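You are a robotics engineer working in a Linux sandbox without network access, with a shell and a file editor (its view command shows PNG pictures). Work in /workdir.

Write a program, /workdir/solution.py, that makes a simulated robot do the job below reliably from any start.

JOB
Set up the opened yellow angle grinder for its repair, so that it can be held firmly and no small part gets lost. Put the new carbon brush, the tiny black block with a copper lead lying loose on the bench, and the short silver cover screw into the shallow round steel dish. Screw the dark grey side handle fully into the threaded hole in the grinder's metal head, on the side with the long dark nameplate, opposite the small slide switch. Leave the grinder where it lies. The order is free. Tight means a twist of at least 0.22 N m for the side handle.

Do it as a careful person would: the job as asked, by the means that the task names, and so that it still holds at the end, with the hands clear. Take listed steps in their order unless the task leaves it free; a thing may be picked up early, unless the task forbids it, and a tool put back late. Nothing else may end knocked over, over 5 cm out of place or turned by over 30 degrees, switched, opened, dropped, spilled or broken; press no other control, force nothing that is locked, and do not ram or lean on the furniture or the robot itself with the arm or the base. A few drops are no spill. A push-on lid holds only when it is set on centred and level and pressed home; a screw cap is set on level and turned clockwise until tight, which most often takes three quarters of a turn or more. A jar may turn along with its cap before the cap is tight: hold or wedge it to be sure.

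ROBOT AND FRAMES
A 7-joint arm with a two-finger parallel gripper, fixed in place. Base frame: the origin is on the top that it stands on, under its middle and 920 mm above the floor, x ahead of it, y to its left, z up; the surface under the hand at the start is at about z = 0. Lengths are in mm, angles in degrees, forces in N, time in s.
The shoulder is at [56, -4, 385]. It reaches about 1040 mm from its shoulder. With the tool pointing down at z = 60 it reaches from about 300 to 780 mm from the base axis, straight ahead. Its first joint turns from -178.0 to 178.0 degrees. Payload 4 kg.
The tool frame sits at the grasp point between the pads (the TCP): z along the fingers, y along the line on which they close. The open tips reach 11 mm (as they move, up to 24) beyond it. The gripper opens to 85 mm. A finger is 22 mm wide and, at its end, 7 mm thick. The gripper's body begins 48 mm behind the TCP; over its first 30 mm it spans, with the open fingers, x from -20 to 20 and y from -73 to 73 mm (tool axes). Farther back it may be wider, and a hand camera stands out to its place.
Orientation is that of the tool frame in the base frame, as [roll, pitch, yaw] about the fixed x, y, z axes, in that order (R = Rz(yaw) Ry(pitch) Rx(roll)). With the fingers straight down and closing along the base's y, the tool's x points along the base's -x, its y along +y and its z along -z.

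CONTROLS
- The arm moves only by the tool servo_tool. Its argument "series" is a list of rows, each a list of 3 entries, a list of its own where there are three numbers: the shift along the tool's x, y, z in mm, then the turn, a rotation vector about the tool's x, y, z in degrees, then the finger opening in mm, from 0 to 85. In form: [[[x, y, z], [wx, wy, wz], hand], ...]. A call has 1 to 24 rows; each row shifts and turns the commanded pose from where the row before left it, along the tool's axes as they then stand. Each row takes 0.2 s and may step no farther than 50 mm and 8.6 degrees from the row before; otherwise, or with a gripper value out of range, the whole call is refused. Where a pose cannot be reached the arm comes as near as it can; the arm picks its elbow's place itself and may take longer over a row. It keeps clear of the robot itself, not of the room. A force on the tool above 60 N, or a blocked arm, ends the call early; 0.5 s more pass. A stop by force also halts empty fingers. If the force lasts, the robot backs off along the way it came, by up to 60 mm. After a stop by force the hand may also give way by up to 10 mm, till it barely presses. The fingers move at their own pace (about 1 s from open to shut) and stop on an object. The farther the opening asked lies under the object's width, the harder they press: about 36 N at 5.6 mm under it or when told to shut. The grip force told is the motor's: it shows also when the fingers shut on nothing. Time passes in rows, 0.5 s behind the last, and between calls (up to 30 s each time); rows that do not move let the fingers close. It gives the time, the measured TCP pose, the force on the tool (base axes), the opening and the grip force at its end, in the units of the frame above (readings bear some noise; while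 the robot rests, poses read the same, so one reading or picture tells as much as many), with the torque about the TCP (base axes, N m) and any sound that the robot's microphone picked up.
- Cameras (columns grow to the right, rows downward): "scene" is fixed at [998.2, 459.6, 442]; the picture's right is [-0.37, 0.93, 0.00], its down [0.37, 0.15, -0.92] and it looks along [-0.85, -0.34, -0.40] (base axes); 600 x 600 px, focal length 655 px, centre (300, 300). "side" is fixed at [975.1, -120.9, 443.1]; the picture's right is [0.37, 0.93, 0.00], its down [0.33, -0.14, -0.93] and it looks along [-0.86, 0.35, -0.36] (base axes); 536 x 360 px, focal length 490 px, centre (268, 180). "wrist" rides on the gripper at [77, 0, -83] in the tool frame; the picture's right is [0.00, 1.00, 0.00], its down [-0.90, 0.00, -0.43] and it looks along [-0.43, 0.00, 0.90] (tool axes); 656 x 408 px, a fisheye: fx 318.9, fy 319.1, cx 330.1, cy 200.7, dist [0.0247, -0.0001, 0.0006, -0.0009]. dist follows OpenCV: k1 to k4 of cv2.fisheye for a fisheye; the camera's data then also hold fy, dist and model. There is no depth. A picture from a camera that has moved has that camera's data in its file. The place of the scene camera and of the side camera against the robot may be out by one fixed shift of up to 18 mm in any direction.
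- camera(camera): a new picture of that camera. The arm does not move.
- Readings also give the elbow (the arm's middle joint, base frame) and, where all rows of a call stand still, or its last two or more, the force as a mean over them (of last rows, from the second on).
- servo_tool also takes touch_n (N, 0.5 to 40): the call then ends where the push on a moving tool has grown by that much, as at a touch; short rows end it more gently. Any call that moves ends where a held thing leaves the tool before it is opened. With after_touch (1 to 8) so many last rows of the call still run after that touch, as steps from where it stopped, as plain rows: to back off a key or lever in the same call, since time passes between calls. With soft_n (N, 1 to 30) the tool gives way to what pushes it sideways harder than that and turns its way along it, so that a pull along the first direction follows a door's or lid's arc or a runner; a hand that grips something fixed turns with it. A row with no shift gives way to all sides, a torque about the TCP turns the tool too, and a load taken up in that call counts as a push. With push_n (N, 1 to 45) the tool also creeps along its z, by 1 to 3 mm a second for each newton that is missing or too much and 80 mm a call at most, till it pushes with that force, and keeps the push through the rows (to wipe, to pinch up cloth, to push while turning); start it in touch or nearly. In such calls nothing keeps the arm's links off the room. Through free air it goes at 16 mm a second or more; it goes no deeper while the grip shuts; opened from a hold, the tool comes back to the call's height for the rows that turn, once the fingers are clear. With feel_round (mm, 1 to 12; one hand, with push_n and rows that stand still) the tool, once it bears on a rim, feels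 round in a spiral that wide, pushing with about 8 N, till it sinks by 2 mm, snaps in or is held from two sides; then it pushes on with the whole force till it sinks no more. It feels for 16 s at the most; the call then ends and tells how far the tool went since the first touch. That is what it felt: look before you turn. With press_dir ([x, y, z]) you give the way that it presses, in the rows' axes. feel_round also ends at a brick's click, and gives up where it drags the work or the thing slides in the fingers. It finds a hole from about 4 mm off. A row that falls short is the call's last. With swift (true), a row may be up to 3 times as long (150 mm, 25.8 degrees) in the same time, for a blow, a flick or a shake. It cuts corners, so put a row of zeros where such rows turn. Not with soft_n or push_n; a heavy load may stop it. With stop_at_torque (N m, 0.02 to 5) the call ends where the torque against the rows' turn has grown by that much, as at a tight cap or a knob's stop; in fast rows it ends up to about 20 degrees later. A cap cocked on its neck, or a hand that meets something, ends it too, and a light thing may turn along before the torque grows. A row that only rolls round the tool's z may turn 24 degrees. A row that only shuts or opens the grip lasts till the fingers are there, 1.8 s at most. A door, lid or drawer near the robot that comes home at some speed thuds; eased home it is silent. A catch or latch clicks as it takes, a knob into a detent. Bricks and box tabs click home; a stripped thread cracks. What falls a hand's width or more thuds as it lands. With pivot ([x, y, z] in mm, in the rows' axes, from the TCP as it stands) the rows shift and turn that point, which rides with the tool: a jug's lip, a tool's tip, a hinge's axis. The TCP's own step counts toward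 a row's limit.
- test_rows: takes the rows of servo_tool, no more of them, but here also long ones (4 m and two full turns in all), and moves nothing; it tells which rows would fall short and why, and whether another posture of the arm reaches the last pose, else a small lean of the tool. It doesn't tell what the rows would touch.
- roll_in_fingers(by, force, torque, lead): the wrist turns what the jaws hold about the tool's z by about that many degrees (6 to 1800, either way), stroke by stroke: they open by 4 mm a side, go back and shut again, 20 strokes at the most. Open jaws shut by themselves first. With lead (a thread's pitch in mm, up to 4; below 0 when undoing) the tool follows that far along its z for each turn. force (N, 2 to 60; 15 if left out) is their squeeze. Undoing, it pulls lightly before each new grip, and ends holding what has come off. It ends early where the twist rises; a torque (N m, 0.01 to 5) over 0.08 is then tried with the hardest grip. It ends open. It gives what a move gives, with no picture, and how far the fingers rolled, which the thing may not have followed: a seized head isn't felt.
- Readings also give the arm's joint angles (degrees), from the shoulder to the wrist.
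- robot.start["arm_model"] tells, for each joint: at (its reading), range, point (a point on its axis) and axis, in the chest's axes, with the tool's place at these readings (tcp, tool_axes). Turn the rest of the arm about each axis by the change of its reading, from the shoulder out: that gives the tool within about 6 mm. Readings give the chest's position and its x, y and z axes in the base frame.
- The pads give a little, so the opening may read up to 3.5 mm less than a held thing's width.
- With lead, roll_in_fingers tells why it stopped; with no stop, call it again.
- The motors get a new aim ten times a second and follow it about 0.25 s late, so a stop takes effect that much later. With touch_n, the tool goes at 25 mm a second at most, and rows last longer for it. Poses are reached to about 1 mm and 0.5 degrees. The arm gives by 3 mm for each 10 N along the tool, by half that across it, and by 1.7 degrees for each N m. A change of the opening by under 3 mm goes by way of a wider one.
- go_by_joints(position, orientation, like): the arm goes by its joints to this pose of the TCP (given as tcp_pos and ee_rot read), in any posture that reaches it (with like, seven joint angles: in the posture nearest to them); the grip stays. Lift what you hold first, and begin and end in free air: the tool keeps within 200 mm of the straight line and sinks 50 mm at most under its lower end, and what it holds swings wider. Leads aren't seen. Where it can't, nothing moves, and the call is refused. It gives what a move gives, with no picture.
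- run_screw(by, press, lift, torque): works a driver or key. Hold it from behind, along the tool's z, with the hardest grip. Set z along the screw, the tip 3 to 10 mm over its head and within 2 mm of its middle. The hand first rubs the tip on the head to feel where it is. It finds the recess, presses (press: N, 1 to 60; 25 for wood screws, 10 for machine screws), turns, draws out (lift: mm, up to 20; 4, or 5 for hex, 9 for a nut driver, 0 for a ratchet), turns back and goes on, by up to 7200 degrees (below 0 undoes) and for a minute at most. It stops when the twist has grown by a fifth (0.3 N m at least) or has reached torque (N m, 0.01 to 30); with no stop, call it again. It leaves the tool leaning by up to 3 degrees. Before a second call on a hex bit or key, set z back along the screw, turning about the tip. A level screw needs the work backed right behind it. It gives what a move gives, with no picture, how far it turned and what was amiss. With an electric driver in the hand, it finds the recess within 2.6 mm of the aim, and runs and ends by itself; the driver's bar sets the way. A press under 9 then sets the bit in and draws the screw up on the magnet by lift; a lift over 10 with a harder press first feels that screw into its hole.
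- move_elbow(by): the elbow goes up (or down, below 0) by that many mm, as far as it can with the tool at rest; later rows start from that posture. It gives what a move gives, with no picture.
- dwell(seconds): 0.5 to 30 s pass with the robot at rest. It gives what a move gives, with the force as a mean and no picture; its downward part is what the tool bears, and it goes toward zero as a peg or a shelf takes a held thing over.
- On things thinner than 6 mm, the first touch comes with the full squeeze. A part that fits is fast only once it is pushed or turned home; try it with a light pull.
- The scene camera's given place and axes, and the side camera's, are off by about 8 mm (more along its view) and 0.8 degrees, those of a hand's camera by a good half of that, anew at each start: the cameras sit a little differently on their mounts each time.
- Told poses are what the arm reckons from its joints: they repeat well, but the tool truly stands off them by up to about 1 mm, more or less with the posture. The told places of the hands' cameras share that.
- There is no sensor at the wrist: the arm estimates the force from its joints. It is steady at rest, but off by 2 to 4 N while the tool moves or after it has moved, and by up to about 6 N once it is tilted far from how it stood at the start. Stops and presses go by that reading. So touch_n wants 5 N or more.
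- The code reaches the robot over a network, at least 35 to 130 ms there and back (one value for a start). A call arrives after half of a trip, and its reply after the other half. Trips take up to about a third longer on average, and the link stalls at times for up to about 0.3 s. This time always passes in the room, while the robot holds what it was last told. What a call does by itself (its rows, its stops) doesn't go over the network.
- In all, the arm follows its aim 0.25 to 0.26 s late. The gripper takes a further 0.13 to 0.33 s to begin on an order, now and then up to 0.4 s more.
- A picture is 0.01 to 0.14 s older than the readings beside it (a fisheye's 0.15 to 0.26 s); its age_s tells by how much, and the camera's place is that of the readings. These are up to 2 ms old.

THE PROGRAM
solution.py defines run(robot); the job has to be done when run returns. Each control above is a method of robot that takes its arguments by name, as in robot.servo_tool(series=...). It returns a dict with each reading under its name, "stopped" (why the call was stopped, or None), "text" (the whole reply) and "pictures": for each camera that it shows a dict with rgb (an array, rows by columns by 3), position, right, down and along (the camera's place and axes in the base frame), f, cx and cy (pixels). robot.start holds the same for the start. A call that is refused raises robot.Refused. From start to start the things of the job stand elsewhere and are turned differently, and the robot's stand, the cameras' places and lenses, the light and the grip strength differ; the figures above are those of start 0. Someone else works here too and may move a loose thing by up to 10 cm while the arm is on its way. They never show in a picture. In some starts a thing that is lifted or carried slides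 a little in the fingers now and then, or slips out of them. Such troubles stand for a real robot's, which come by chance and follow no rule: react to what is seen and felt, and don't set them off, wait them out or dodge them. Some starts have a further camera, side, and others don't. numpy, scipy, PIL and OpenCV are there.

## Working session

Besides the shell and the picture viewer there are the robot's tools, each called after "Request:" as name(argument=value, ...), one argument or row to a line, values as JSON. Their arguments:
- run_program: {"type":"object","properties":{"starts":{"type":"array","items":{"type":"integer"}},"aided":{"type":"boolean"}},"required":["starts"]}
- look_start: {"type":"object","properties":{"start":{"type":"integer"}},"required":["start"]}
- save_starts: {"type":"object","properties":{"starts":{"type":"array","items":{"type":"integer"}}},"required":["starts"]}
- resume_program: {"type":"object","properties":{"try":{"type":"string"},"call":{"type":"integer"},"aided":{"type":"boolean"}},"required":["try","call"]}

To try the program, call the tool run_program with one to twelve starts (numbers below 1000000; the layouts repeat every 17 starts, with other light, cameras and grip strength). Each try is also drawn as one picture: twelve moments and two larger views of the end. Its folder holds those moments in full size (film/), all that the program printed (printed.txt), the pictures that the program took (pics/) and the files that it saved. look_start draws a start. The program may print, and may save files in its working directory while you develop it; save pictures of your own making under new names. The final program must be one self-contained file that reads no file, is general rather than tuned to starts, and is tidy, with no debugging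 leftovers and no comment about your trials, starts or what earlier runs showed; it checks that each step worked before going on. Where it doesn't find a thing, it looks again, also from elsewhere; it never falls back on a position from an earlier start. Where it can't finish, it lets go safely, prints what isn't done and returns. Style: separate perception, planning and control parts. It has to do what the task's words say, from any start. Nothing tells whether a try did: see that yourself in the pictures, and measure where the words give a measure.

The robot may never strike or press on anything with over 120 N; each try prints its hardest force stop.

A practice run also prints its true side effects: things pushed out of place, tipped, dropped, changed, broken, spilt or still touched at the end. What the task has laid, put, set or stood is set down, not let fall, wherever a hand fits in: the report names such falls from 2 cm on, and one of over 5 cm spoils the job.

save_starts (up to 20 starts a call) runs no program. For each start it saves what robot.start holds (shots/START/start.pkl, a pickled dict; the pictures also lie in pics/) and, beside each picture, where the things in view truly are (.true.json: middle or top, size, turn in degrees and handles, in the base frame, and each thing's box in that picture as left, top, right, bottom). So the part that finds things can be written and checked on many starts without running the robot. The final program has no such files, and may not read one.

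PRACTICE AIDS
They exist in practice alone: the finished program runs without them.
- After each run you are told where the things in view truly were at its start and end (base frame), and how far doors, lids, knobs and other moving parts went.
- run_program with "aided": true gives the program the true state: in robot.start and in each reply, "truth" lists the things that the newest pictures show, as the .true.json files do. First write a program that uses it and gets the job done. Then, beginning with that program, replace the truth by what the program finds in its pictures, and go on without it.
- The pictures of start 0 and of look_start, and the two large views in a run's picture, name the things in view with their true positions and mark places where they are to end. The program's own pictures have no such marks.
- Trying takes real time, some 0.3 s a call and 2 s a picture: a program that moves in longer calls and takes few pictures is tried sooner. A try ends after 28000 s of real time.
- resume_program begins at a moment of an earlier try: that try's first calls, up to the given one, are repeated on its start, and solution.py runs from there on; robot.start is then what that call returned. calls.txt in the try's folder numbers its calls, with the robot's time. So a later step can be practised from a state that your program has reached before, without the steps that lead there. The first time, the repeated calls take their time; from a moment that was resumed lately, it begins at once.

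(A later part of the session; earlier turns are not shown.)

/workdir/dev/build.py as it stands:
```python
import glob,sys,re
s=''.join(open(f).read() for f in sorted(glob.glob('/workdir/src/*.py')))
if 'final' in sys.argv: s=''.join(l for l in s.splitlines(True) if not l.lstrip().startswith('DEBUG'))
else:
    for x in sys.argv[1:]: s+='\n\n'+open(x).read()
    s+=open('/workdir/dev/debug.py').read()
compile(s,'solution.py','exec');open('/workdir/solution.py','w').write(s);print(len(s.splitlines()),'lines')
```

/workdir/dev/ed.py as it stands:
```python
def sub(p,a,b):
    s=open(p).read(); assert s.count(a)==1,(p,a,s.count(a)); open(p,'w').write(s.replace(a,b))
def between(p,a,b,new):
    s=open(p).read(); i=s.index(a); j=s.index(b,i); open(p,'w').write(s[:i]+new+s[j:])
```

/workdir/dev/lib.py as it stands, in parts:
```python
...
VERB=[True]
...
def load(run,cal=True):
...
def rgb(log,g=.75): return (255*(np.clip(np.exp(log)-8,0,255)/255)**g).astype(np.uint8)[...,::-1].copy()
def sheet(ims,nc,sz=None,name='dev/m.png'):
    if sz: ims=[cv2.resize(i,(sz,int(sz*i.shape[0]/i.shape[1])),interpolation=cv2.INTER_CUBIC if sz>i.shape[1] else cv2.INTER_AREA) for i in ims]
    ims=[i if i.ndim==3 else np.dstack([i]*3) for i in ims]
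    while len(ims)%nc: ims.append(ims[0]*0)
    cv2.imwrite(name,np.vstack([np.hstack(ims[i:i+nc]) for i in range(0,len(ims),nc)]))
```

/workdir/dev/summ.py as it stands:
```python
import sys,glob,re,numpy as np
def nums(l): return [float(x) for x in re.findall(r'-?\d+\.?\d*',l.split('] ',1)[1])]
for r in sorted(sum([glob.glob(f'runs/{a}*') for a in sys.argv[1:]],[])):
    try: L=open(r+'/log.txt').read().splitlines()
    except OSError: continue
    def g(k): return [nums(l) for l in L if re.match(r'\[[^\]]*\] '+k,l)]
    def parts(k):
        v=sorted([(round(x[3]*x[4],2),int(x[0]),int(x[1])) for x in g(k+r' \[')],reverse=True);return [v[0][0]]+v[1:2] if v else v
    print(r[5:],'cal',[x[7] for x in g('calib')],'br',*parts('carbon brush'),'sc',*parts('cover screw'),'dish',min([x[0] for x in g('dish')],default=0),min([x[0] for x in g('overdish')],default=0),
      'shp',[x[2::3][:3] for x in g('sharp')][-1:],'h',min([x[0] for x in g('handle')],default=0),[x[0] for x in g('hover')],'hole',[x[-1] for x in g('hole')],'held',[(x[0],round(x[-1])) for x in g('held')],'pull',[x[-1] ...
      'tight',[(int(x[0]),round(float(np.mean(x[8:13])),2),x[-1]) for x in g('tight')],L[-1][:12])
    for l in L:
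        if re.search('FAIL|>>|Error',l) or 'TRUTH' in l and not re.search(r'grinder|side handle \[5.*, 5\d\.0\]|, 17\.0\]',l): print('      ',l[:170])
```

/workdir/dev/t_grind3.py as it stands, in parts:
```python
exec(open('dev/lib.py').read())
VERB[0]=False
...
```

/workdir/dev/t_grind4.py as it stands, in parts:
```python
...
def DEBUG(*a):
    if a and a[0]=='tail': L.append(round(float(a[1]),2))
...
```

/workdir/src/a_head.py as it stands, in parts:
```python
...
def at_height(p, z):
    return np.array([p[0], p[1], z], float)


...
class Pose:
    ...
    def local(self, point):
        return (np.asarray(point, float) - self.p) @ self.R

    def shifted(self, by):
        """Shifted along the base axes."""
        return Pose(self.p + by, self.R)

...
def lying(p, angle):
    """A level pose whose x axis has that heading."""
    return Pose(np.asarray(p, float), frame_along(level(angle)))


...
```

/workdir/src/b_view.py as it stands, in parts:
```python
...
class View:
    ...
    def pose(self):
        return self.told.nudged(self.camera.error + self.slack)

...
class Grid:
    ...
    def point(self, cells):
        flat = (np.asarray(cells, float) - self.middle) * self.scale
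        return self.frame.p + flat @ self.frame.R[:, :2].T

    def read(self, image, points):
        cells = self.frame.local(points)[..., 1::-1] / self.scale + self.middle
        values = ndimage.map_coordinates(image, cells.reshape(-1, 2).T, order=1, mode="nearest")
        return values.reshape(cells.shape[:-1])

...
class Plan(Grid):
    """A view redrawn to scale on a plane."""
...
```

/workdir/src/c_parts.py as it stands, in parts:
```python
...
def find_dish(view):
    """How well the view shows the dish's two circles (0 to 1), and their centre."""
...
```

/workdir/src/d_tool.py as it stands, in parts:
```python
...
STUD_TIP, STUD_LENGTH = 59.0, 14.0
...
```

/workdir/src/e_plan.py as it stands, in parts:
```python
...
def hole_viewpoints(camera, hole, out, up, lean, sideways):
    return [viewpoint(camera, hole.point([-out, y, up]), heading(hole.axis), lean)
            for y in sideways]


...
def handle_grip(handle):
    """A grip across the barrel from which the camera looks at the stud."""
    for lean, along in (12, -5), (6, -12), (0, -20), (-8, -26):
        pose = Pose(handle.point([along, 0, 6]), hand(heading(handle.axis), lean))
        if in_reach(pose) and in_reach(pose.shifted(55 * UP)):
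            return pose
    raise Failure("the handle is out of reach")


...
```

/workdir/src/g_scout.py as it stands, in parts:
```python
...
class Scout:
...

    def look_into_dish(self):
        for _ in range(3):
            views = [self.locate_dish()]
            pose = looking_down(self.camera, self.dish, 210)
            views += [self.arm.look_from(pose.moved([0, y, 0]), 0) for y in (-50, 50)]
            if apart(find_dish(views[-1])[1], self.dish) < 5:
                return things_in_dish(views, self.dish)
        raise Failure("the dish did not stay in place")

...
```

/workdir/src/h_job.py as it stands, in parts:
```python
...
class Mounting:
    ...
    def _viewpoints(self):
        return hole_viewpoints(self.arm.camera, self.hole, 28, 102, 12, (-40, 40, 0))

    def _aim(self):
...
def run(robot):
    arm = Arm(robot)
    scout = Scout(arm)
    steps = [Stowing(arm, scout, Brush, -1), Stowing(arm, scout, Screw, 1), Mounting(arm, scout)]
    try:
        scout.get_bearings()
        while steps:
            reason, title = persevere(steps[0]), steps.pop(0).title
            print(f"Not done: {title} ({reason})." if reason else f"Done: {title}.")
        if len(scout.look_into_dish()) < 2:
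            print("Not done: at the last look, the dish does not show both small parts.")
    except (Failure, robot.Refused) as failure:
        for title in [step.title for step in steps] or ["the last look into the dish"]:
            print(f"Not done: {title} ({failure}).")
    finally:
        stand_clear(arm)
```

```bash
cd /workdir; python3 dev/summ.py 017; cat > dev/ends.py <<'EOF'
# per run: dish floor at the last look, and the mounted handle at the last release
exec(open('dev/lib.py').read())
VERB[0]=False
ims=[]
for run in sorted(glob.glob(f'runs/{sys.argv[1]}*')):
    S,cam=load(run)
    d=[s for s in S if s['tag']=='look_into_dish'];h=[s for s in S if s['tag']=='_let_go']
    a=np.zeros((240,240,3),np.uint8);b=np.zeros((240,260,3),np.uint8)
    if d:
        v=d[-1]['v'];c=find_dish(v)[1]
        a=cv2.resize(rgb(Plan(v,lying(at_height(c,17),0),70,0.5).log,1),(240,240))
    if h: b=cv2.resize(np.uint8(h[-1]['pic']['rgb'])[100:300,220:440,::-1],(260,240))
    im=np.hstack([a,b]);cv2.putText(im,run[9:],(3,16),0,.55,(0,255,0),2);ims.append(im)
sheet(ims,3)
EOF
rm -f dev/m.png; python3 dev/ends.py 017
```

```text
017_start101 cal [0.09] br 1.0 (0.16, 419, 71) sc 1.0 (0.24, 419, 71) dish 0.6 0.56 shp [[9.03, 8.25, 1.05]] h 0.79 [0.73] hole [0.7] held [(0.89, 0)] pull [-0.0] tight [(11, 0.34, 20.4)] [304 490s #4
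017_start102 cal [0.21] br 1.0 (0.1, 382, 34) sc 1.0 (0.26, 382, 34) dish 0.65 0.55 shp [[7.8, 5.22, 1.59]] h 0.78 [0.71, 0.72] hole [0.58, 0.67] held [(0.92, 16), (0.94, 5)] pull [-0.0] tight [(11, 0.34, 35.0)] [338 566s #5
       [105 231s #34] FAILED screwing in the side handle the handle has tipped too far in the fingers
017_start103 cal [0.1] br 1.0 (0.08, 382, 34) sc 1.0 (0.26, 384, -29) dish 0.62 0.58 shp [[6.76, 5.75, 0.97]] h 0.79 [0.73] hole [0.7] held [(0.93, 7)] pull [-0.0] tight [(11, 0.3, 22.4)] [302 508s #4
017_start104 cal [0.09] br 1.0 (0.1, 382, 33) sc 1.0 (0.31, 384, -29) dish 0.59 0.53 shp [[8.67, 8.56, 1.18]] h 0.79 [0.74] hole [0.7] held [(0.86, 1)] pull [-0.0] tight [(11, 0.46, 36.8)] [304 481s #4
017_start105 cal [0.15] br 1.0 sc 1.0 (0.19, 183, 237) dish 0.59 0.55 shp [[9.31, 7.34, 1.38]] h 0.75 [0.73] hole [0.67] held [(0.88, 0), (0.87, 1)] pull [-0.0] tight [(11, 0.27, 37.4)] [321 511s #4
017_start106 cal [0.15] br 1.0 (1.0, 512, 447) sc 1.0 (0.11, 463, 415) dish 0.64 0.52 shp [[5.59, 5.52, 1.3]] h 0.78 [0.73] hole [0.64] held [(0.89, 3), (0.89, 4)] pull [-0.0] tight [(11, 0.36, 32.7)] [348 590s #5
       [38 105s #14] >> servo_tool ['stopped in row 10: the held thing left the tool; the commanded pose is now the measured one'] [471.2, 372.2, 85.3] 0.0
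       [38 105s #14] FAILED putting the carbon brush into the dish the arm stopped (stopped in row 10: the held thing left the tool; the commanded pose is now the measured one)
017_start25 cal [0.13] br 1.0 sc 1.0 dish 0.68 0.54 shp [[5.35, 4.05, 1.06]] h 0.78 [0.73] hole [0.63] held [(0.91, 10)] pull [-0.0] tight [(11, 0.37, 39.7)] [303 481s #4
017_start31 cal [0.13] br 0.6 (0.04, 420, 72) sc 1.0 (0.09, 405, 89) dish 0.57 0.53 shp [[7.68, 5.74, 1.2]] h 0.77 [0.73] hole [0.7] held [(0.94, 4)] pull [-0.0] tight [(11, 0.29, 35.4)] [301 480s #4
```

View /workdir/dev/m.png

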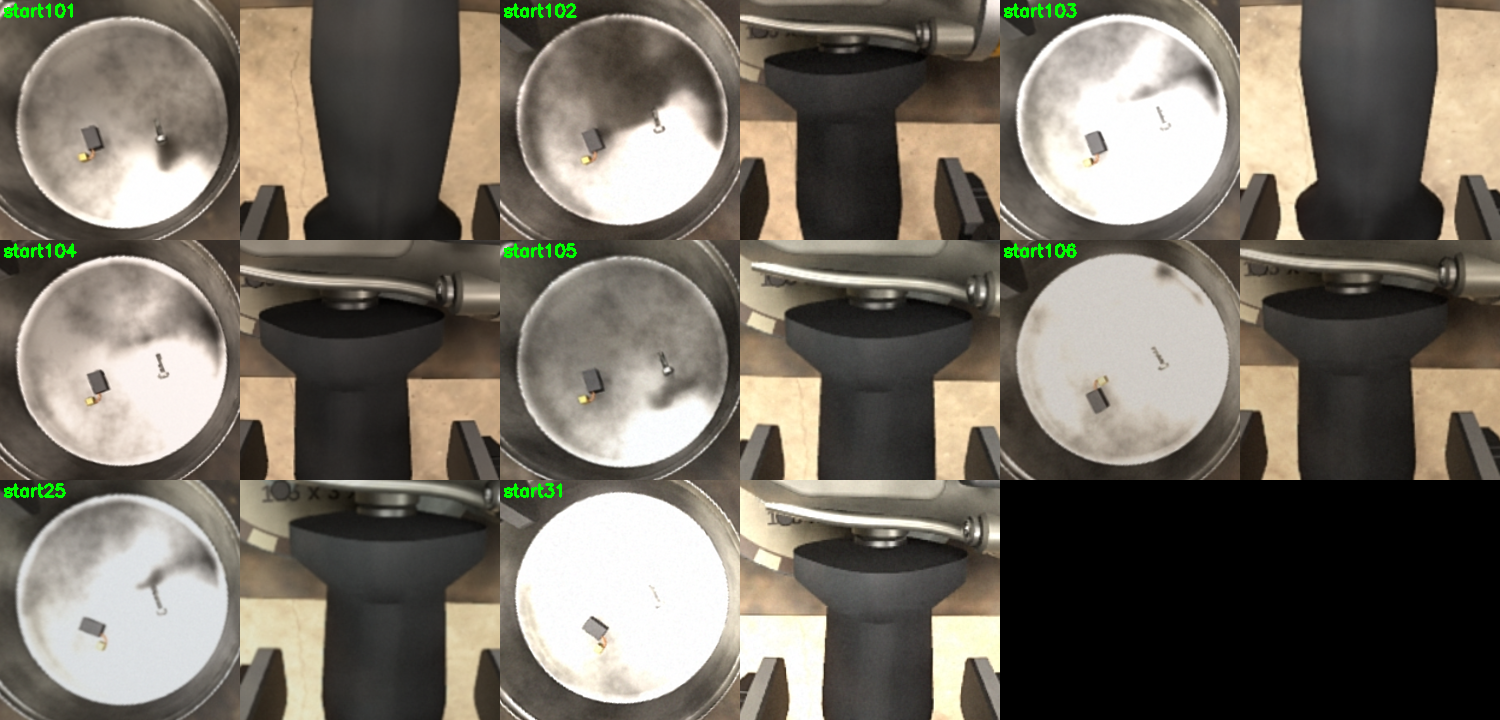

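```bash
cd /workdir && grep -h "\] tight" runs/01[67]*/log.txt | cut -d']' -f2- | cut -c1-150; for r in 105 106; do grep "held\|aim\|push [01] " runs/017_start$r/log.txt | cut -c1-130; done; grep "TRUTH\|held\|hover\|handle" runs/017_start102/log.txt | cut -c1-140; grep stroke runs/017_start105/log.txt | cut -c1-120 | tail -5
```

```text
 tight 11 [-0.08  0.09  0.01 -0.06  0.01  0.01 -0.05 -0.06  0.24  0.28  0.51  1.1 ] 940.0 43.5 31.1
 tight 11 [ 0.05 -0.06  0.07  0.01 -0.07 -0.19  0.19 -0.01  0.23  0.3   0.19  0.89] 950.0 31.4 37.4
 tight 11 [ 0.06  0.08  0.05  0.03  0.01  0.07 -0.03  0.08  0.23  0.45  0.4   0.63] 960.0 31.6 32.6
 tight 11 [-0.12 -0.02  0.11  0.02 -0.09  0.11  0.05  0.17  0.15  0.3   0.27  0.95] 920.0 31.6 43.3
 tight 11 [-0.09  0.   -0.05 -0.15  0.1  -0.05 -0.   -0.15  0.29  0.39  0.32  0.88] 940.0 43.8 23.8
 tight 11 [-0.04 -0.07  0.11 -0.01 -0.01 -0.01  0.11  0.01  0.14  0.31  0.19  1.19] 980.0 43.6 31.7
 tight 11 [-0.07  0.01  0.03 -0.02 -0.03  0.04  0.09  0.    0.24  0.27  0.39  0.81] 960.0 43.5 20.4
 tight 11 [-0.02  0.05 -0.12  0.01 -0.04  0.03 -0.1   0.26  0.16  0.27  0.46  0.56] 950.0 31.6 35.0
 tight 11 [-0.06  0.09 -0.01 -0.13  0.16  0.16 -0.1  -0.14  0.13  0.31  0.44  0.78] 970.0 43.6 22.4
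 tight 11 [-0.02 -0.04 -0.1   0.01  0.05  0.13  0.15  0.31  0.57  0.28  0.54  0.62] 920.0 31.6 36.8
 tight 11 [ 0.07  0.07 -0.04  0.05  0.11  0.06  0.12 -0.03  0.06  0.21  0.39  0.7 ] 980.0 31.6 37.4
 tight 11 [-0.06 -0.1  -0.15  0.05 -0.   -0.14  0.04  0.05  0.43  0.25  0.55  0.51] 940.0 31.6 32.7
 tight 11 [ 0.06 -0.06  0.08 -0.05 -0.07 -0.    0.05  0.05  0.18  0.2   0.73  0.67] 900.0 31.6 39.7
 tight 11 [ 0.02 -0.01  0.06  0.11  0.    0.02  0.05 -0.05  0.1   0.32  0.33  0.77] 960.0 31.6 35.4
[105 234s #34] held 0.88 [57.16 -0.6  -0.22] 0.37
[105 234s #34] aim [478.49 -24.52  57.8 ] [-0.5  0.1 -0.3] 0.77
[113 245s #34]   push 0 2.29 [ 0.28  0.02 -0.18] [-2.78 -1.8  -0.24]
[114 246s #34]   push 1 5.54 [ 0.42  0.02 -0.08] [-4.71 -1.98  0.78]
[122 255s #37] held 0.87 [58.98  0.09 -0.05] 0.62
[122 255s #37] aim [478.62 -24.24  57.5 ] [ 0.1 -0.3 -0.3] 0.73
[130 266s #37]   push 0 1.37 [-0.37  0.24 -0.51] [-0.85 -1.67 -0.11]
[131 267s #37]   push 1 1.8 [0.68 0.15 0.28] [-1.34 -0.53  0.48]
[38 105s #14] >> servo_tool ['stopped in row 10: the held thing left the tool; the commanded pose is now the measured one'] [471.2
[38 105s #14] FAILED putting the carbon brush into the dish the arm stopped (stopped in row 10: the held thing left the tool; the 
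[131 295s #43] held 0.89 [56.58 -0.77  2.88] 3.47
[131 295s #43] aim [478.66 -24.57  59.  ] [-0.9  0.5  1.1] 0.65
[139 307s #43]   push 0 -0.59 [-0.33  0.13  0.1 ] [ 1.1  -0.03 -0.31]
[140 308s #43]   push 1 -0.02 [ 0.59  0.06 -0.5 ] [ 0.65  0.02 -1.11]
[150 320s #46] held 0.89 [59.01  0.03  0.09] 3.51
[150 320s #46] aim [478.58 -23.79  57.6 ] [ 0.6 -0.5 -1.4] 0.74
[158 332s #46]   push 0 -1.2 [ 0.19 -0.08 -0.22] [0.88 0.01 0.01]
[159 333s #46]   push 1 0.37 [ 0.26 -0.15 -0.22] [ 0.7  -0.07 -0.24]
[21 56s #9] guesses find_handle [0.65 0.62 0.55 0.46 0.42 0.39 0.35 0.29 0.25]
[23 67s #10] handle 0.78 [339.87  96.82  21.  ] -44.5
[90 197s #30] handle 0.78 [340.27  96.05  21.  ] -44.5
[93 206s #31] hover 0.71 [340.79  96.58  21.  ] -44.5
[105 231s #34] held 0.92 [51.96 -0.7  15.75] 15.62
[105 231s #34] FAILED screwing in the side handle the handle has tipped too far in the fingers
[125 278s #39] handle 0.79 [340.41  94.34  21.  ] -43.0
[128 286s #40] hover 0.72 [340.92  94.88  21.  ] -44.5
[140 312s #43] held 0.94 [56.67 -0.69  4.5 ] 4.81
[255 424s #42] stroke 6 [ 0.12 -0.01 -0.1   0.02 -0.1   0.04  0.13  0.11 -0.13] [-2.99 -1.51  1.1 ] [11.61 -0.18  0.01] 
[267 439s #42] stroke 7 [-0.   -0.04 -0.18  0.02 -0.02 -0.02 -0.04  0.06  0.02] [-2.54  0.46 -0.3 ] [12.46  0.02  0.42] 
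[279 453s #42] stroke 8 [ 0.04 -0.04 -0.11  0.03 -0.01  0.09 -0.01  0.09  0.03] [-3.96 -0.22  1.7 ] [12.52 -0.3   0.18] 
[291 468s #42] stroke 9 [-0.11  0.04 -0.02 -0.05 -0.05  0.07  0.02  0.13  0.07] [-3.9  -0.86  1.8 ] [12.75 -0.59  0.13] 
[303 483s #42] stroke 10 [-0.04  0.02  0.02  0.07  0.09 -0.05  0.07  0.28  0.39] [-2.68  0.61  1.6 ] [13.16 -0.7   0.35]
```

```bash
cd /workdir && python3 - <<'EOF'
exec(open('dev/ed.py').read())
sub('src/e_plan.py','for lean, along in (12, -5), (6, -12), (0, -20), (-8, -26):','for lean, along in (12, -9), (6, -12), (0, -20), (-8, -26):')
sub('src/h_job.py','''        return hole_viewpoints(self.arm.camera, self.hole, 28, 102, 12, (-40, 40, 0))
''','''        """Poses that show the hole from three sides, with the stud well short of the head."""
        poses = hole_viewpoints(self.arm.camera, self.hole, 28, 102, 12, (-40, 40, 0))
        gap = -self.hole.local((poses[0] @ self.held).point([STUD_TIP, 0, 0]))[0]
        return [pose.shifted(min(gap - 20, 0) * self.hole.axis) for pose in poses]
''')
sub('src/h_job.py','''    except (Failure, robot.Refused) as failure:
        for title''','''    except Exception as failure:
        DEBUG("Error", traceback.format_exc())
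        for title''')
EOF
python3 dev/build.py; sed -n 170,260p src/b_view.py
```

```text
1559 lines
    for scale in noise * np.geomspace(30, 1, 14):
        weighted = slopes.T / (scale ** 2 + left ** 2)
        solution = -np.linalg.solve(weighted @ slopes + np.eye(len(spread)), weighted @ start)
        left = start + slopes @ solution
    return solution * spread, left


def calibrate(camera, views, spot):
    """Find the mount's error: with it, all views agree on the bench's grain round the spot."""
    spread = np.repeat([5, 0.5] + [0.2, 0.03] * len(views), 3)
    for reach in (24, 4):
        plans = [Plan(view, lying(spot, 0), 200, 0.8) for view in views]
        matches = []
        for i, j in combinations(range(len(views)), 2):
            pairs = match_grain(plans[i], plans[j], reach)
            matches.append((views[i], views[i].project(pairs[:, 0]),
                            views[j], views[j].project(pairs[:, 1])))
        so_far = camera.error

        def misfit(change):
            camera.error = so_far + change[:6]
            for view, slack in zip(views, change[6:].reshape(-1, 6)):
                view.slack = slack
            return np.concatenate([b.project(a.on_level(pa, 0)) - pb
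                                   for a, pa, b, pb in matches]).ravel()

        gaps = np.abs(misfit(robust_step(misfit, spread, 0.3)[0]))
    DEBUG("calib", camera.error, len(gaps), np.median(gaps), np.std([v.slack for v in views], 0))
    return len(gaps) > 100 and np.median(gaps) < 0.6
```

Request:
run_program(
  starts=[102,25,107,108,109,110],
)

```text
start 102: the program ran to its end; ended at 504 s after 326 calls; force stops 0; side effects: none; picture: runs/018_start102/film.png
truly, at the start (base frame, mm): new carbon brush middle [544.0, 309.0, 3.0], turned 45.0 degrees; steel parts dish middle [159.0, 340.0, 21.0], turned -157.0 degrees; cover screw middle [513.0, 237.0, 3.0], turned 45.0 degrees; side handle thread middle [475.0, -21.0, 58.0], turned 45.0 degrees; spindle lock button middle [476.0, 9.0, 82.0], slid to -0.0 (shut 0.0, open 4.0); guard clamp lever middle [439.0, -44.0, 35.0], turned to -0.0 degrees (shut 0.0, open 70.0); solder spool middle [353.0, -129.0, 18.0], turned 45.0 degrees; worn grinding disc middle [440.0, -13.0, 18.0], turned 45.0 degrees; angle grinder middle [521.0, 70.0, 39.0], turned 135.0 degrees; disc guard middle [454.0, 15.0, 20.0], turned to -0.0 degrees (shut -40.0, open 40.0); grinder switch middle [505.0, 102.0, 43.0], slid to -0.0 (shut 0.0, open 12.0); tape lock slider middle [294.0, -60.0, 18.0], slid to 0.0 (shut 0.0, open 6.0); tape hook middle [282.0, -67.0, 17.0], slid to -0.0 (shut 0.0, open 48.0); tape measure middle [271.0, -33.0, 17.0], turned 48.0 degrees
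truly, at the end (base frame, mm): new carbon brush middle [141.0, 356.0, 17.0], turned 151.0 degrees; steel parts dish middle [159.0, 340.0, 21.0], turned -157.0 degrees; cover screw middle [180.0, 342.0, 17.0], turned 161.0 degrees; side handle thread middle [478.0, -22.0, 58.0], turned 48.0 degrees; brush box flap middle [336.0, 194.0, 16.0], turned to -0.0 degrees (shut 0.0, open 130.0); carbon brush box middle [336.0, 194.0, 8.0], turned 59.0 degrees; flat screwdriver middle [230.0, 148.0, 10.0], turned -115.0 degrees; pin spanner middle [406.0, 361.0, 5.0], turned 51.0 degrees; spare switch middle [258.0, 39.0, 7.0], turned 55.0 degrees; tape measure middle [271.0, -33.0, 17.0], turned 48.0 degrees; grinder switch middle [503.0, 103.0, 44.0], slid to -0.0 (shut 0.0, open 12.0); tape lock slider middle [294.0, -60.0, 18.0], slid to 0.0 (shut 0.0, open 6.0); spindle lock button middle [479.0, 8.0, 82.0], slid to -0.0 (shut 0.0, open 4.0); tape hook middle [282.0, -67.0, 17.0], slid to -0.0 (shut 0.0, open 48.0); angle grinder middle [520.0, 71.0, 39.0], turned 137.0 degrees
truly, parts that move: spindle lock button slides from 0 (shut) to 4 (open) mm: -0 at the start, -0 to -0 on the way, -0 at the end; guard clamp lever turns from 0 (shut) to 70 (open) degrees: -0 at the start, -0 to -0 on the way, -0 at the end; disc guard turns from -40 (shut) to 40 (open) degrees: -0 at the start, -0 to -0 on the way, -0 at the end; grinder switch slides from 0 (shut) to 12 (open) mm: -0 at the start, -0 to -0 on the way, -0 at the end; tape lock slider slides from 0 (shut) to 6 (open) mm: 0 at the start, 0 to 0 on the way, 0 at the end; tape hook slides from 0 (shut) to 48 (open) mm: -0 at the start, -0 to -0 on the way, -0 at the end; soldering gun trigger slides from 0 (shut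) to 6 (open) mm: -0 at the start, -0 to -0 on the way, -0 at the end; vice jaw slides from 0 (shut) to 80 (open) mm: 0 at the start, 0 to 0 on the way, 0 at the end
Done: putting the carbon brush into the dish.
Done: putting the cover screw into the dish.
Done: screwing in the side handle.

start 25: the program ran to its end; ended at 505 s after 320 calls; force stops 0; side effects: none; picture: runs/018_start25/film.png
truly, at the start (base frame, mm): new carbon brush middle [544.0, 309.0, 3.0], turned 45.0 degrees; steel parts dish middle [180.0, 363.0, 21.0], turned -95.0 degrees; cover screw middle [513.0, 237.0, 3.0], turned 45.0 degrees; side handle thread middle [475.0, -21.0, 58.0], turned 45.0 degrees; pin spanner middle [406.0, 361.0, 5.0], turned 51.0 degrees; brush box flap middle [336.0, 194.0, 16.0], turned to -0.0 degrees (shut 0.0, open 130.0); carbon brush box middle [336.0, 194.0, 8.0], turned 59.0 degrees; side handle middle [340.0, 98.0, 21.0], turned 45.0 degrees; flat screwdriver middle [230.0, 148.0, 10.0], turned -115.0 degrees; grinder plug middle [579.0, 423.0, 14.0], turned 65.0 degrees; grinder switch middle [505.0, 102.0, 43.0], slid to -0.0 (shut 0.0, open 12.0); spare switch middle [258.0, 39.0, 7.0], turned 55.0 degrees; upper brush spring middle [571.0, 123.0, 53.0], turned to 0.0 degrees (shut 0.0, open 80.0); spare switch rocker middle [267.0, 32.0, 7.0], turned to -10.0 degrees (shut -10.0, open 10.0); worn carbon brush middle [577.0, 126.0, 45.0], turned 45.0 degrees; spindle lock button middle [476.0, 9.0, 82.0], slid to -0.0 (shut 0.0, open 4.0)
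truly, at the end (base frame, mm): new carbon brush middle [164.0, 380.0, 17.0], turned 158.0 degrees; steel parts dish middle [180.0, 363.0, 21.0], turned -95.0 degrees; cover screw middle [203.0, 365.0, 17.0], turned 164.0 degrees; brush box flap middle [336.0, 194.0, 16.0], turned to -0.0 degrees (shut 0.0, open 130.0); carbon brush box middle [336.0, 194.0, 8.0], turned 59.0 degrees; pin spanner middle [406.0, 361.0, 5.0], turned 51.0 degrees; flat screwdriver middle [230.0, 148.0, 10.0], turned -115.0 degrees; spare switch middle [258.0, 39.0, 7.0], turned 55.0 degrees; spare switch rocker middle [267.0, 32.0, 7.0], turned to -10.0 degrees (shut -10.0, open 10.0); grinder switch middle [504.0, 103.0, 44.0], slid to -0.0 (shut 0.0, open 12.0); tape measure middle [271.0, -33.0, 17.0], turned 48.0 degrees; grinder plug middle [579.0, 423.0, 14.0], turned 65.0 degrees; spindle lock button middle [478.0, 9.0, 82.0], slid to -0.0 (shut 0.0, open 4.0); angle grinder middle [520.0, 71.0, 39.0], turned 137.0 degrees; upper brush spring middle [569.0, 125.0, 53.0], turned to 0.0 degrees (shut 0.0, open 80.0); disc guard middle [454.0, 15.0, 20.0], turned to -0.0 degrees (shut -40.0, open 40.0)
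truly, parts that move: brush box flap turns from 0 (shut) to 130 (open) degrees: -0 at the start, -0 to -0 on the way, -0 at the end; grinder switch slides from 0 (shut) to 12 (open) mm: -0 at the start, -0 to -0 on the way, -0 at the end; upper brush spring turns from 0 (shut) to 80 (open) degrees: 0 at the start, 0 to 0 on the way, 0 at the end; spare switch rocker turns from -10 (shut) to 10 (open) degrees: -10 at the start, -10 to -10 on the way, -10 at the end; spindle lock button slides from 0 (shut) to 4 (open) mm: -0 at the start, -0 to -0 on the way, -0 at the end; disc guard turns from -40 (shut) to 40 (open) degrees: -0 at the start, -0 to -0 on the way, -0 at the end; guard clamp lever turns from 0 (shut) to 70 (open) degrees: -0 at the start, -0 to -0 on the way, -0 at the end; tape lock slider slides from 0 (shut) to 6 (open) mm: 0 at the start, 0 to 0 on the way, 0 at the end
Done: putting the carbon brush into the dish.
Done: putting the cover screw into the dish.
Done: screwing in the side handle.

start 107: the program ran to its end; ended at 487 s after 301 calls; force stops 0; side effects: none; picture: runs/018_start107/film.png
truly, at the start (base frame, mm): new carbon brush middle [544.0, 309.0, 3.0], turned 45.0 degrees; steel parts dish middle [170.0, 327.0, 21.0], turned 164.0 degrees; cover screw middle [513.0, 237.0, 3.0], turned 45.0 degrees; side handle thread middle [475.0, -21.0, 58.0], turned 45.0 degrees; spindle lock button middle [476.0, 9.0, 82.0], slid to -0.0 (shut 0.0, open 4.0); grinder switch middle [505.0, 102.0, 43.0], slid to -0.0 (shut 0.0, open 12.0); angle grinder middle [521.0, 70.0, 39.0], turned 135.0 degrees; upper brush spring middle [571.0, 123.0, 53.0], turned to 0.0 degrees (shut 0.0, open 80.0); worn carbon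 brush middle [577.0, 126.0, 45.0], turned 45.0 degrees; side handle middle [340.0, 98.0, 21.0], turned 45.0 degrees; disc guard middle [454.0, 15.0, 20.0], turned to -0.0 degrees (shut -40.0, open 40.0); guard clamp lever middle [439.0, -44.0, 35.0], turned to -0.0 degrees (shut 0.0, open 70.0); worn grinding disc middle [440.0, -13.0, 18.0], turned 45.0 degrees; brush box flap middle [336.0, 194.0, 16.0], turned to -0.0 degrees (shut 0.0, open 130.0); carbon brush box middle [336.0, 194.0, 8.0], turned 59.0 degrees; spare switch rocker middle [267.0, 32.0, 7.0], turned to -10.0 degrees (shut -10.0, open 10.0)
truly, at the end (base frame, mm): new carbon brush middle [154.0, 343.0, 17.0], turned 159.0 degrees; steel parts dish middle [170.0, 327.0, 21.0], turned 164.0 degrees; cover screw middle [194.0, 328.0, 17.0], turned 165.0 degrees; side handle thread middle [478.0, -23.0, 58.0], turned 47.0 degrees; brush box flap middle [336.0, 194.0, 16.0], turned to -0.0 degrees (shut 0.0, open 130.0); carbon brush box middle [336.0, 194.0, 8.0], turned 59.0 degrees; flat screwdriver middle [230.0, 148.0, 10.0], turned -115.0 degrees; pin spanner middle [406.0, 361.0, 5.0], turned 51.0 degrees; spare switch middle [258.0, 39.0, 7.0], turned 55.0 degrees; spare switch rocker middle [267.0, 32.0, 7.0], turned to -10.0 degrees (shut -10.0, open 10.0); tape measure middle [271.0, -33.0, 17.0], turned 48.0 degrees; grinder switch middle [504.0, 102.0, 44.0], slid to -0.0 (shut 0.0, open 12.0); spindle lock button middle [478.0, 8.0, 82.0], slid to -0.0 (shut 0.0, open 4.0); tape lock slider middle [294.0, -60.0, 18.0], slid to 0.0 (shut 0.0, open 6.0); tape hook middle [282.0, -67.0, 17.0], slid to -0.0 (shut 0.0, open 48.0); angle grinder middle [521.0, 70.0, 39.0], turned 137.0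 degrees
truly, parts that move: spindle lock button slides from 0 (shut) to 4 (open) mm: -0 at the start, -0 to -0 on the way, -0 at the end; grinder switch slides from 0 (shut) to 12 (open) mm: -0 at the start, -0 to -0 on the way, -0 at the end; upper brush spring turns from 0 (shut) to 80 (open) degrees: 0 at the start, 0 to 0 on the way, 0 at the end; disc guard turns from -40 (shut) to 40 (open) degrees: -0 at the start, -0 to -0 on the way, 0 at the end; guard clamp lever turns from 0 (shut) to 70 (open) degrees: -0 at the start, -0 to -0 on the way, -0 at the end; brush box flap turns from 0 (shut) to 130 (open) degrees: -0 at the start, -0 to -0 on the way, -0 at the end; spare switch rocker turns from -10 (shut) to 10 (open) degrees: -10 at the start, -10 to -10 on the way, -10 at the end; tape lock slider slides from 0 (shut) to 6 (open) mm: 0 at the start, 0 to 0 on the way, 0 at the end
Done: putting the carbon brush into the dish.
Done: putting the cover screw into the dish.
Done: screwing in the side handle.

start 108: the program ran to its end; ended at 480 s after 303 calls; force stops 0; side effects: none; picture: runs/018_start108/film.png
truly, at the start (base frame, mm): new carbon brush middle [544.0, 309.0, 3.0], turned 45.0 degrees; steel parts dish middle [139.0, 296.0, 21.0], turned -151.0 degrees; cover screw middle [513.0, 237.0, 3.0], turned 45.0 degrees; spindle lock button middle [476.0, 9.0, 82.0], slid to -0.0 (shut 0.0, open 4.0); angle grinder middle [521.0, 70.0, 39.0], turned 135.0 degrees; grinder switch middle [505.0, 102.0, 43.0], slid to -0.0 (shut 0.0, open 12.0); upper brush spring middle [571.0, 123.0, 53.0], turned to 0.0 degrees (shut 0.0, open 80.0); worn carbon brush middle [577.0, 126.0, 45.0], turned 45.0 degrees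; guard clamp lever middle [439.0, -44.0, 35.0], turned to -0.0 degrees (shut 0.0, open 70.0); disc guard middle [454.0, 15.0, 20.0], turned to -0.0 degrees (shut -40.0, open 40.0); worn grinding disc middle [440.0, -13.0, 18.0], turned 45.0 degrees; side handle middle [340.0, 98.0, 21.0], turned 45.0 degrees; solder spool middle [353.0, -129.0, 18.0], turned 45.0 degrees; tape lock slider middle [294.0, -60.0, 18.0], slid to 0.0 (shut 0.0, open 6.0); brush box flap middle [336.0, 194.0, 16.0], turned to -0.0 degrees (shut 0.0, open 130.0); tape hook middle [282.0, -67.0, 17.0], slid to -0.0 (shut 0.0, open 48.0)
truly, at the end (base frame, mm): new carbon brush middle [122.0, 313.0, 17.0], turned 162.0 degrees; steel parts dish middle [139.0, 296.0, 21.0], turned -151.0 degrees; cover screw middle [163.0, 300.0, 17.0], turned 170.0 degrees; brush box flap middle [336.0, 194.0, 16.0], turned to -0.0 degrees (shut 0.0, open 130.0); carbon brush box middle [336.0, 194.0, 8.0], turned 59.0 degrees; flat screwdriver middle [230.0, 147.0, 10.0], turned -115.0 degrees; pin spanner middle [406.0, 361.0, 5.0], turned 51.0 degrees; spare switch middle [258.0, 39.0, 7.0], turned 55.0 degrees; tape measure middle [271.0, -33.0, 17.0], turned 48.0 degrees; grinder switch middle [505.0, 102.0, 44.0], slid to -0.0 (shut 0.0, open 12.0); tape lock slider middle [294.0, -60.0, 18.0], slid to 0.0 (shut 0.0, open 6.0); tape hook middle [282.0, -67.0, 17.0], slid to -0.0 (shut 0.0, open 48.0); spindle lock button middle [479.0, 8.0, 82.0], slid to -0.0 (shut 0.0, open 4.0); angle grinder middle [521.0, 70.0, 39.0], turned 136.0 degrees; disc guard middle [455.0, 15.0, 20.0], turned to 0.0 degrees (shut -40.0, open 40.0); worn grinding disc middle [442.0, -13.0, 18.0], turned 47.0 degrees
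truly, parts that move: spindle lock button slides from 0 (shut) to 4 (open) mm: -0 at the start, -0 to -0 on the way, -0 at the end; grinder switch slides from 0 (shut) to 12 (open) mm: -0 at the start, -0 to -0 on the way, -0 at the end; upper brush spring turns from 0 (shut) to 80 (open) degrees: 0 at the start, 0 to 0 on the way, 0 at the end; guard clamp lever turns from 0 (shut) to 70 (open) degrees: -0 at the start, -0 to -0 on the way, -0 at the end; disc guard turns from -40 (shut) to 40 (open) degrees: -0 at the start, -0 to -0 on the way, 0 at the end; tape lock slider slides from 0 (shut) to 6 (open) mm: 0 at the start, 0 to 0 on the way, 0 at the end; brush box flap turns from 0 (shut) to 130 (open) degrees: -0 at the start, -0 to -0 on the way, -0 at the end; tape hook slides from 0 (shut) to 48 (open) mm: -0 at the start, -0 to -0 on the way, -0 at the end
Done: putting the carbon brush into the dish.
Done: putting the cover screw into the dish.
Done: screwing in the side handle.

start 109: the program ran to its end; ended at 524 s after 320 calls; force stops 0; side effects: none; picture: runs/018_start109/film.png
truly, at the start (base frame, mm): new carbon brush middle [544.0, 309.0, 3.0], turned 45.0 degrees; steel parts dish middle [126.0, 274.0, 21.0], turned 29.0 degrees; cover screw middle [513.0, 237.0, 3.0], turned 45.0 degrees; side handle thread middle [475.0, -21.0, 58.0], turned 45.0 degrees; spindle lock button middle [476.0, 9.0, 82.0], slid to -0.0 (shut 0.0, open 4.0); guard clamp lever middle [439.0, -44.0, 35.0], turned to -0.0 degrees (shut 0.0, open 70.0); angle grinder middle [521.0, 70.0, 39.0], turned 135.0 degrees; worn grinding disc middle [440.0, -13.0, 18.0], turned 45.0 degrees; disc guard middle [454.0, 15.0, 20.0],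 turned to -0.0 degrees (shut -40.0, open 40.0); grinder switch middle [505.0, 102.0, 43.0], slid to -0.0 (shut 0.0, open 12.0); upper brush spring middle [571.0, 123.0, 53.0], turned to 0.0 degrees (shut 0.0, open 80.0); worn carbon brush middle [577.0, 126.0, 45.0], turned 45.0 degrees; solder spool middle [353.0, -129.0, 18.0], turned 45.0 degrees; tape lock slider middle [294.0, -60.0, 18.0], slid to 0.0 (shut 0.0, open 6.0); side handle middle [340.0, 98.0, 21.0], turned 45.0 degrees; tape hook middle [282.0, -67.0, 17.0], slid to -0.0 (shut 0.0, open 48.0)
truly, at the end (base frame, mm): new carbon brush middle [109.0, 290.0, 17.0], turned 164.0 degrees; steel parts dish middle [126.0, 274.0, 21.0], turned 29.0 degrees; cover screw middle [149.0, 276.0, 17.0], turned 168.0 degrees; flat screwdriver middle [230.0, 147.0, 10.0], turned -115.0 degrees; brush box flap middle [336.0, 194.0, 16.0], turned to -0.0 degrees (shut 0.0, open 130.0); carbon brush box middle [336.0, 194.0, 8.0], turned 59.0 degrees; spare switch middle [258.0, 39.0, 7.0], turned 55.0 degrees; spare switch rocker middle [267.0, 32.0, 7.0], turned to -10.0 degrees (shut -10.0, open 10.0); pin spanner middle [406.0, 361.0, 5.0], turned 51.0 degrees; tape measure middle [271.0, -33.0, 17.0], turned 48.0 degrees; tape lock slider middle [294.0, -60.0, 18.0], slid to 0.0 (shut 0.0, open 6.0); tape hook middle [282.0, -67.0, 17.0], slid to -0.0 (shut 0.0, open 48.0); grinder switch middle [504.0, 103.0, 44.0], slid to -0.0 (shut 0.0, open 12.0); spindle lock button middle [478.0, 8.0, 82.0], slid to -0.0 (shut 0.0, open 4.0); disc guard middle [455.0, 15.0, 20.0], turned to -0.0 degrees (shut -40.0, open 40.0); angle grinder middle [521.0, 71.0, 39.0], turned 137.0 degrees
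truly, parts that move: spindle lock button slides from 0 (shut) to 4 (open) mm: -0 at the start, -0 to -0 on the way, -0 at the end; guard clamp lever turns from 0 (shut) to 70 (open) degrees: -0 at the start, -0 to -0 on the way, -0 at the end; disc guard turns from -40 (shut) to 40 (open) degrees: -0 at the start, -0 to -0 on the way, -0 at the end; grinder switch slides from 0 (shut) to 12 (open) mm: -0 at the start, -0 to -0 on the way, -0 at the end; upper brush spring turns from 0 (shut) to 80 (open) degrees: 0 at the start, 0 to 0 on the way, 0 at the end; tape lock slider slides from 0 (shut) to 6 (open) mm: 0 at the start, 0 to 0 on the way, 0 at the end; tape hook slides from 0 (shut) to 48 (open) mm: -0 at the start, -0 to -0 on the way, -0 at the end; soldering gun trigger slides from 0 (shut) to 6 (open) mm: -0 at the start, -0 to -0 on the way, -0 at the end
Done: putting the carbon brush into the dish.
Done: putting the cover screw into the dish.
Done: screwing in the side handle.

start 110: the program ran to its end; ended at 599 s after 396 calls; force stops 0; side effects: none; picture: runs/018_start110/film.png
truly, at the start (base frame, mm): new carbon brush middle [544.0, 309.0, 3.0], turned 45.0 degrees; steel parts dish middle [180.0, 363.0, 21.0], turned -95.0 degrees; cover screw middle [513.0, 237.0, 3.0], turned 45.0 degrees; side handle thread middle [475.0, -21.0, 58.0], turned 45.0 degrees; pin spanner middle [406.0, 361.0, 5.0], turned 51.0 degrees; brush box flap middle [336.0, 194.0, 16.0], turned to -0.0 degrees (shut 0.0, open 130.0); carbon brush box middle [336.0, 194.0, 8.0], turned 59.0 degrees; side handle middle [340.0, 98.0, 21.0], turned 45.0 degrees; grinder switch middle [505.0, 102.0, 43.0], slid to -0.0 (shut 0.0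, open 12.0); upper brush spring middle [571.0, 123.0, 53.0], turned to 0.0 degrees (shut 0.0, open 80.0); grinder plug middle [579.0, 423.0, 14.0], turned 65.0 degrees; worn carbon brush middle [577.0, 126.0, 45.0], turned 45.0 degrees; spindle lock button middle [476.0, 9.0, 82.0], slid to -0.0 (shut 0.0, open 4.0); angle grinder middle [521.0, 70.0, 39.0], turned 135.0 degrees; flat screwdriver middle [230.0, 148.0, 10.0], turned -115.0 degrees; diagonal pliers middle [658.0, 338.0, 9.0], turned 36.0 degrees
truly, at the end (base frame, mm): new carbon brush middle [163.0, 379.0, 17.0], turned 160.0 degrees; steel parts dish middle [180.0, 363.0, 21.0], turned -95.0 degrees; cover screw middle [200.0, 365.0, 17.0], turned 151.0 degrees; side handle thread middle [478.0, -22.0, 58.0], turned 47.0 degrees; brush box flap middle [336.0, 194.0, 16.0], turned to -0.0 degrees (shut 0.0, open 130.0); carbon brush box middle [336.0, 194.0, 8.0], turned 59.0 degrees; pin spanner middle [406.0, 361.0, 5.0], turned 51.0 degrees; flat screwdriver middle [230.0, 148.0, 10.0], turned -115.0 degrees; spare switch middle [258.0, 39.0, 7.0], turned 55.0 degrees; spare switch rocker middle [267.0, 32.0, 7.0], turned to -10.0 degrees (shut -10.0, open 10.0); grinder switch middle [503.0, 103.0, 44.0], slid to -0.0 (shut 0.0, open 12.0); tape measure middle [271.0, -33.0, 17.0], turned 48.0 degrees; spindle lock button middle [478.0, 8.0, 82.0], slid to -0.0 (shut 0.0, open 4.0); angle grinder middle [520.0, 71.0, 39.0], turned 137.0 degrees; grinder plug middle [579.0, 423.0, 14.0], turned 65.0 degrees; upper brush spring middle [569.0, 125.0, 53.0], turned to 0.0 degrees (shut 0.0, open 80.0)
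truly, parts that move: brush box flap turns from 0 (shut) to 130 (open) degrees: -0 at the start, -0 to -0 on the way, -0 at the end; grinder switch slides from 0 (shut) to 12 (open) mm: -0 at the start, -0 to -0 on the way, -0 at the end; upper brush spring turns from 0 (shut) to 80 (open) degrees: 0 at the start, 0 to 0 on the way, 0 at the end; spindle lock button slides from 0 (shut) to 4 (open) mm: -0 at the start, -0 to -0 on the way, -0 at the end; disc guard turns from -40 (shut) to 40 (open) degrees: -0 at the start, -0 to -0 on the way, -0 at the end; guard clamp lever turns from 0 (shut) to 70 (open) degrees: -0 at the start, -0 to -0 on the way, -0 at the end; spare switch rocker turns from -10 (shut) to 10 (open) degrees: -10 at the start, -10 to -10 on the way, -10 at the end; tape lock slider slides from 0 (shut) to 6 (open) mm: 0 at the start, 0 to 0 on the way, 0 at the end
Done: putting the carbon brush into the dish.
Done: putting the cover screw into the dish.
Done: screwing in the side handle.
```

```bash
cd /workdir && python3 dev/summ.py 018 | sed 's/ cal.*hole/ hole/'; for r in 102 25 109 110; do echo == $r; grep -B1 "\] held\|\] aim\|\] pull\|push 5.0" runs/018_start$r/log.txt | grep -v "^--\|hover\|  pull\|push 5.0"| cut -c1-100; done
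```

```text
018_start102 hole [0.61] held [(0.87, 3), (0.75, 1)] pull [-0.0] tight [(11, 0.4, 34.1)] [326 504s #4
018_start107 hole [0.64] held [(0.87, 1)] pull [-0.0] tight [(11, 0.23, 43.7)] [301 487s #4
018_start108 hole [0.75] held [(0.75, 1)] pull [-0.0] tight [(11, 0.26, 38.6)] [303 480s #4
018_start109 hole [0.67] held [(0.73, 1), (0.73, 0)] pull [-0.0] tight [(11, 0.34, 34.4)] [320 524s #4
018_start110 hole [0.69] held [(0.86, 0), (0.87, 1), (0.88, 1), (0.86, 0), (0.88, 0)] pull [-0.0] tight [(0, 0.24, 28.2), (10, 0.33, 28.5)] [396 599s #5
       [244 401s #52] FAILED screwing in the side handle the handle went stiff before it was fully in
018_start25 hole [0.57] held [(0.82, 2)] pull [-0.0] tight [(0, 0.43, 39.7), (10, 0.3, 39.9)] [320 505s #4
       [169 312s #40] FAILED screwing in the side handle the handle went stiff before it was fully in
== 102
[105 225s #34] held 0.87 [58.98 -0.58  0.72] 3.37
[105 225s #34] aim [478.29 -23.48  58.7 ] [-0.3 -0.1  0.3] 0.74
[116 240s #34]   push 3 4.22 [ 1.11  0.02 -0.34] [-1.27  0.25 -0.28]
[124 248s #37] held 0.75 [58.74 -0.12 -0.78] 0.56
[124 248s #37] aim [478.29 -23.48  58.7 ] [0. 0. 0.] 0.7
[138 266s #37]   push 6 -0.61 [ 6.   -0.4  -0.51] [ 0.63  0.45 -1.26]
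[159 289s #39] pull (-45, 45) 14.31 5.14 -0.0
== 25
[104 227s #34] held 0.82 [56.19 -0.22  5.96] 2.4
[104 227s #34] aim [477.98 -24.07  57.9 ] [-0.5 -0.   0. ] 0.58
[118 245s #34]   push 6 1.27 [ 6.19  0.51 -0.19] [-1.55  0.15  0.58]
[136 263s #36] pull (-45, 45) 11.31 6.65 -0.0
== 109
[104 235s #34] held 0.73 [58.4  -0.59  0.27] 0.51
[104 235s #34] aim [477.99 -23.85  57.6 ] [-0.3  0.1 -0.3] 0.71
[113 248s #34]   push 1 2.62 [ 0.49  0.24 -0.32] [-1.92 -0.13 -1.42]
[121 257s #37] held 0.73 [58.87  0.03 -0.42] 0.45
[121 257s #37] aim [477.92 -24.06  58.2 ] [-0.1  0.2  0.6] 0.74
[135 276s #37]   push 6 -1.82 [ 5.97  0.08 -0.24] [ 1.88 -0.2  -1.33]
[153 296s #39] pull (-45, 45) 11.31 4.53 -0.0
== 110
[105 227s #34] held 0.86 [58.17 -0.78  0.19] 0.44
[105 227s #34] aim [477.86 -24.44  58.5 ] [-0.6  0.   0.5] 0.79
[116 241s #34]   push 3 3.35 [ 1.77 -0.14  0.88] [-1.46 -0.64 -1.37]
[124 250s #37] held 0.87 [58.98  0.05  0.03] 0.56
[124 250s #37] aim [477.65 -24.52  58.4 ] [ 0.1  0.2 -0.1] 0.75
[134 263s #37]   push 2 4.51 [0.49 0.19 0.26] [-2.32  0.05 -1.94]
[142 271s #40] held 0.88 [59.    0.02 -0.01] 0.57
[142 271s #40] aim [477.79 -24.37  58.6 ] [-0.  -0.2  0.2] 0.8
[152 284s #40]   push 2 2.46 [1.19 0.01 0.55] [-1.22  1.31 -2.65]
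[160 293s #43] held 0.86 [58.97  0.03  0.07] 0.5
[160 293s #43] aim [477.79 -24.52  58.6 ] [-0.1  0.1  0. ] 0.8
[170 306s #43]   push 2 4.57 [ 1.13 -0.15  0.23] [-3.32  1.55 -0.76]
[178 315s #46] held 0.88 [58.98  0.04 -0.03] 0.45
[178 315s #46] aim [477.72 -24.45  58.8 ] [ 0.1 -0.   0.2] 0.79
[192 332s #46]   push 6 0.68 [ 5.42 -0.06  0.07] [ 0.26  1.29 -2.13]
[211 352s #48] pull (-45, 45) 12.31 7.63 -0.0
```

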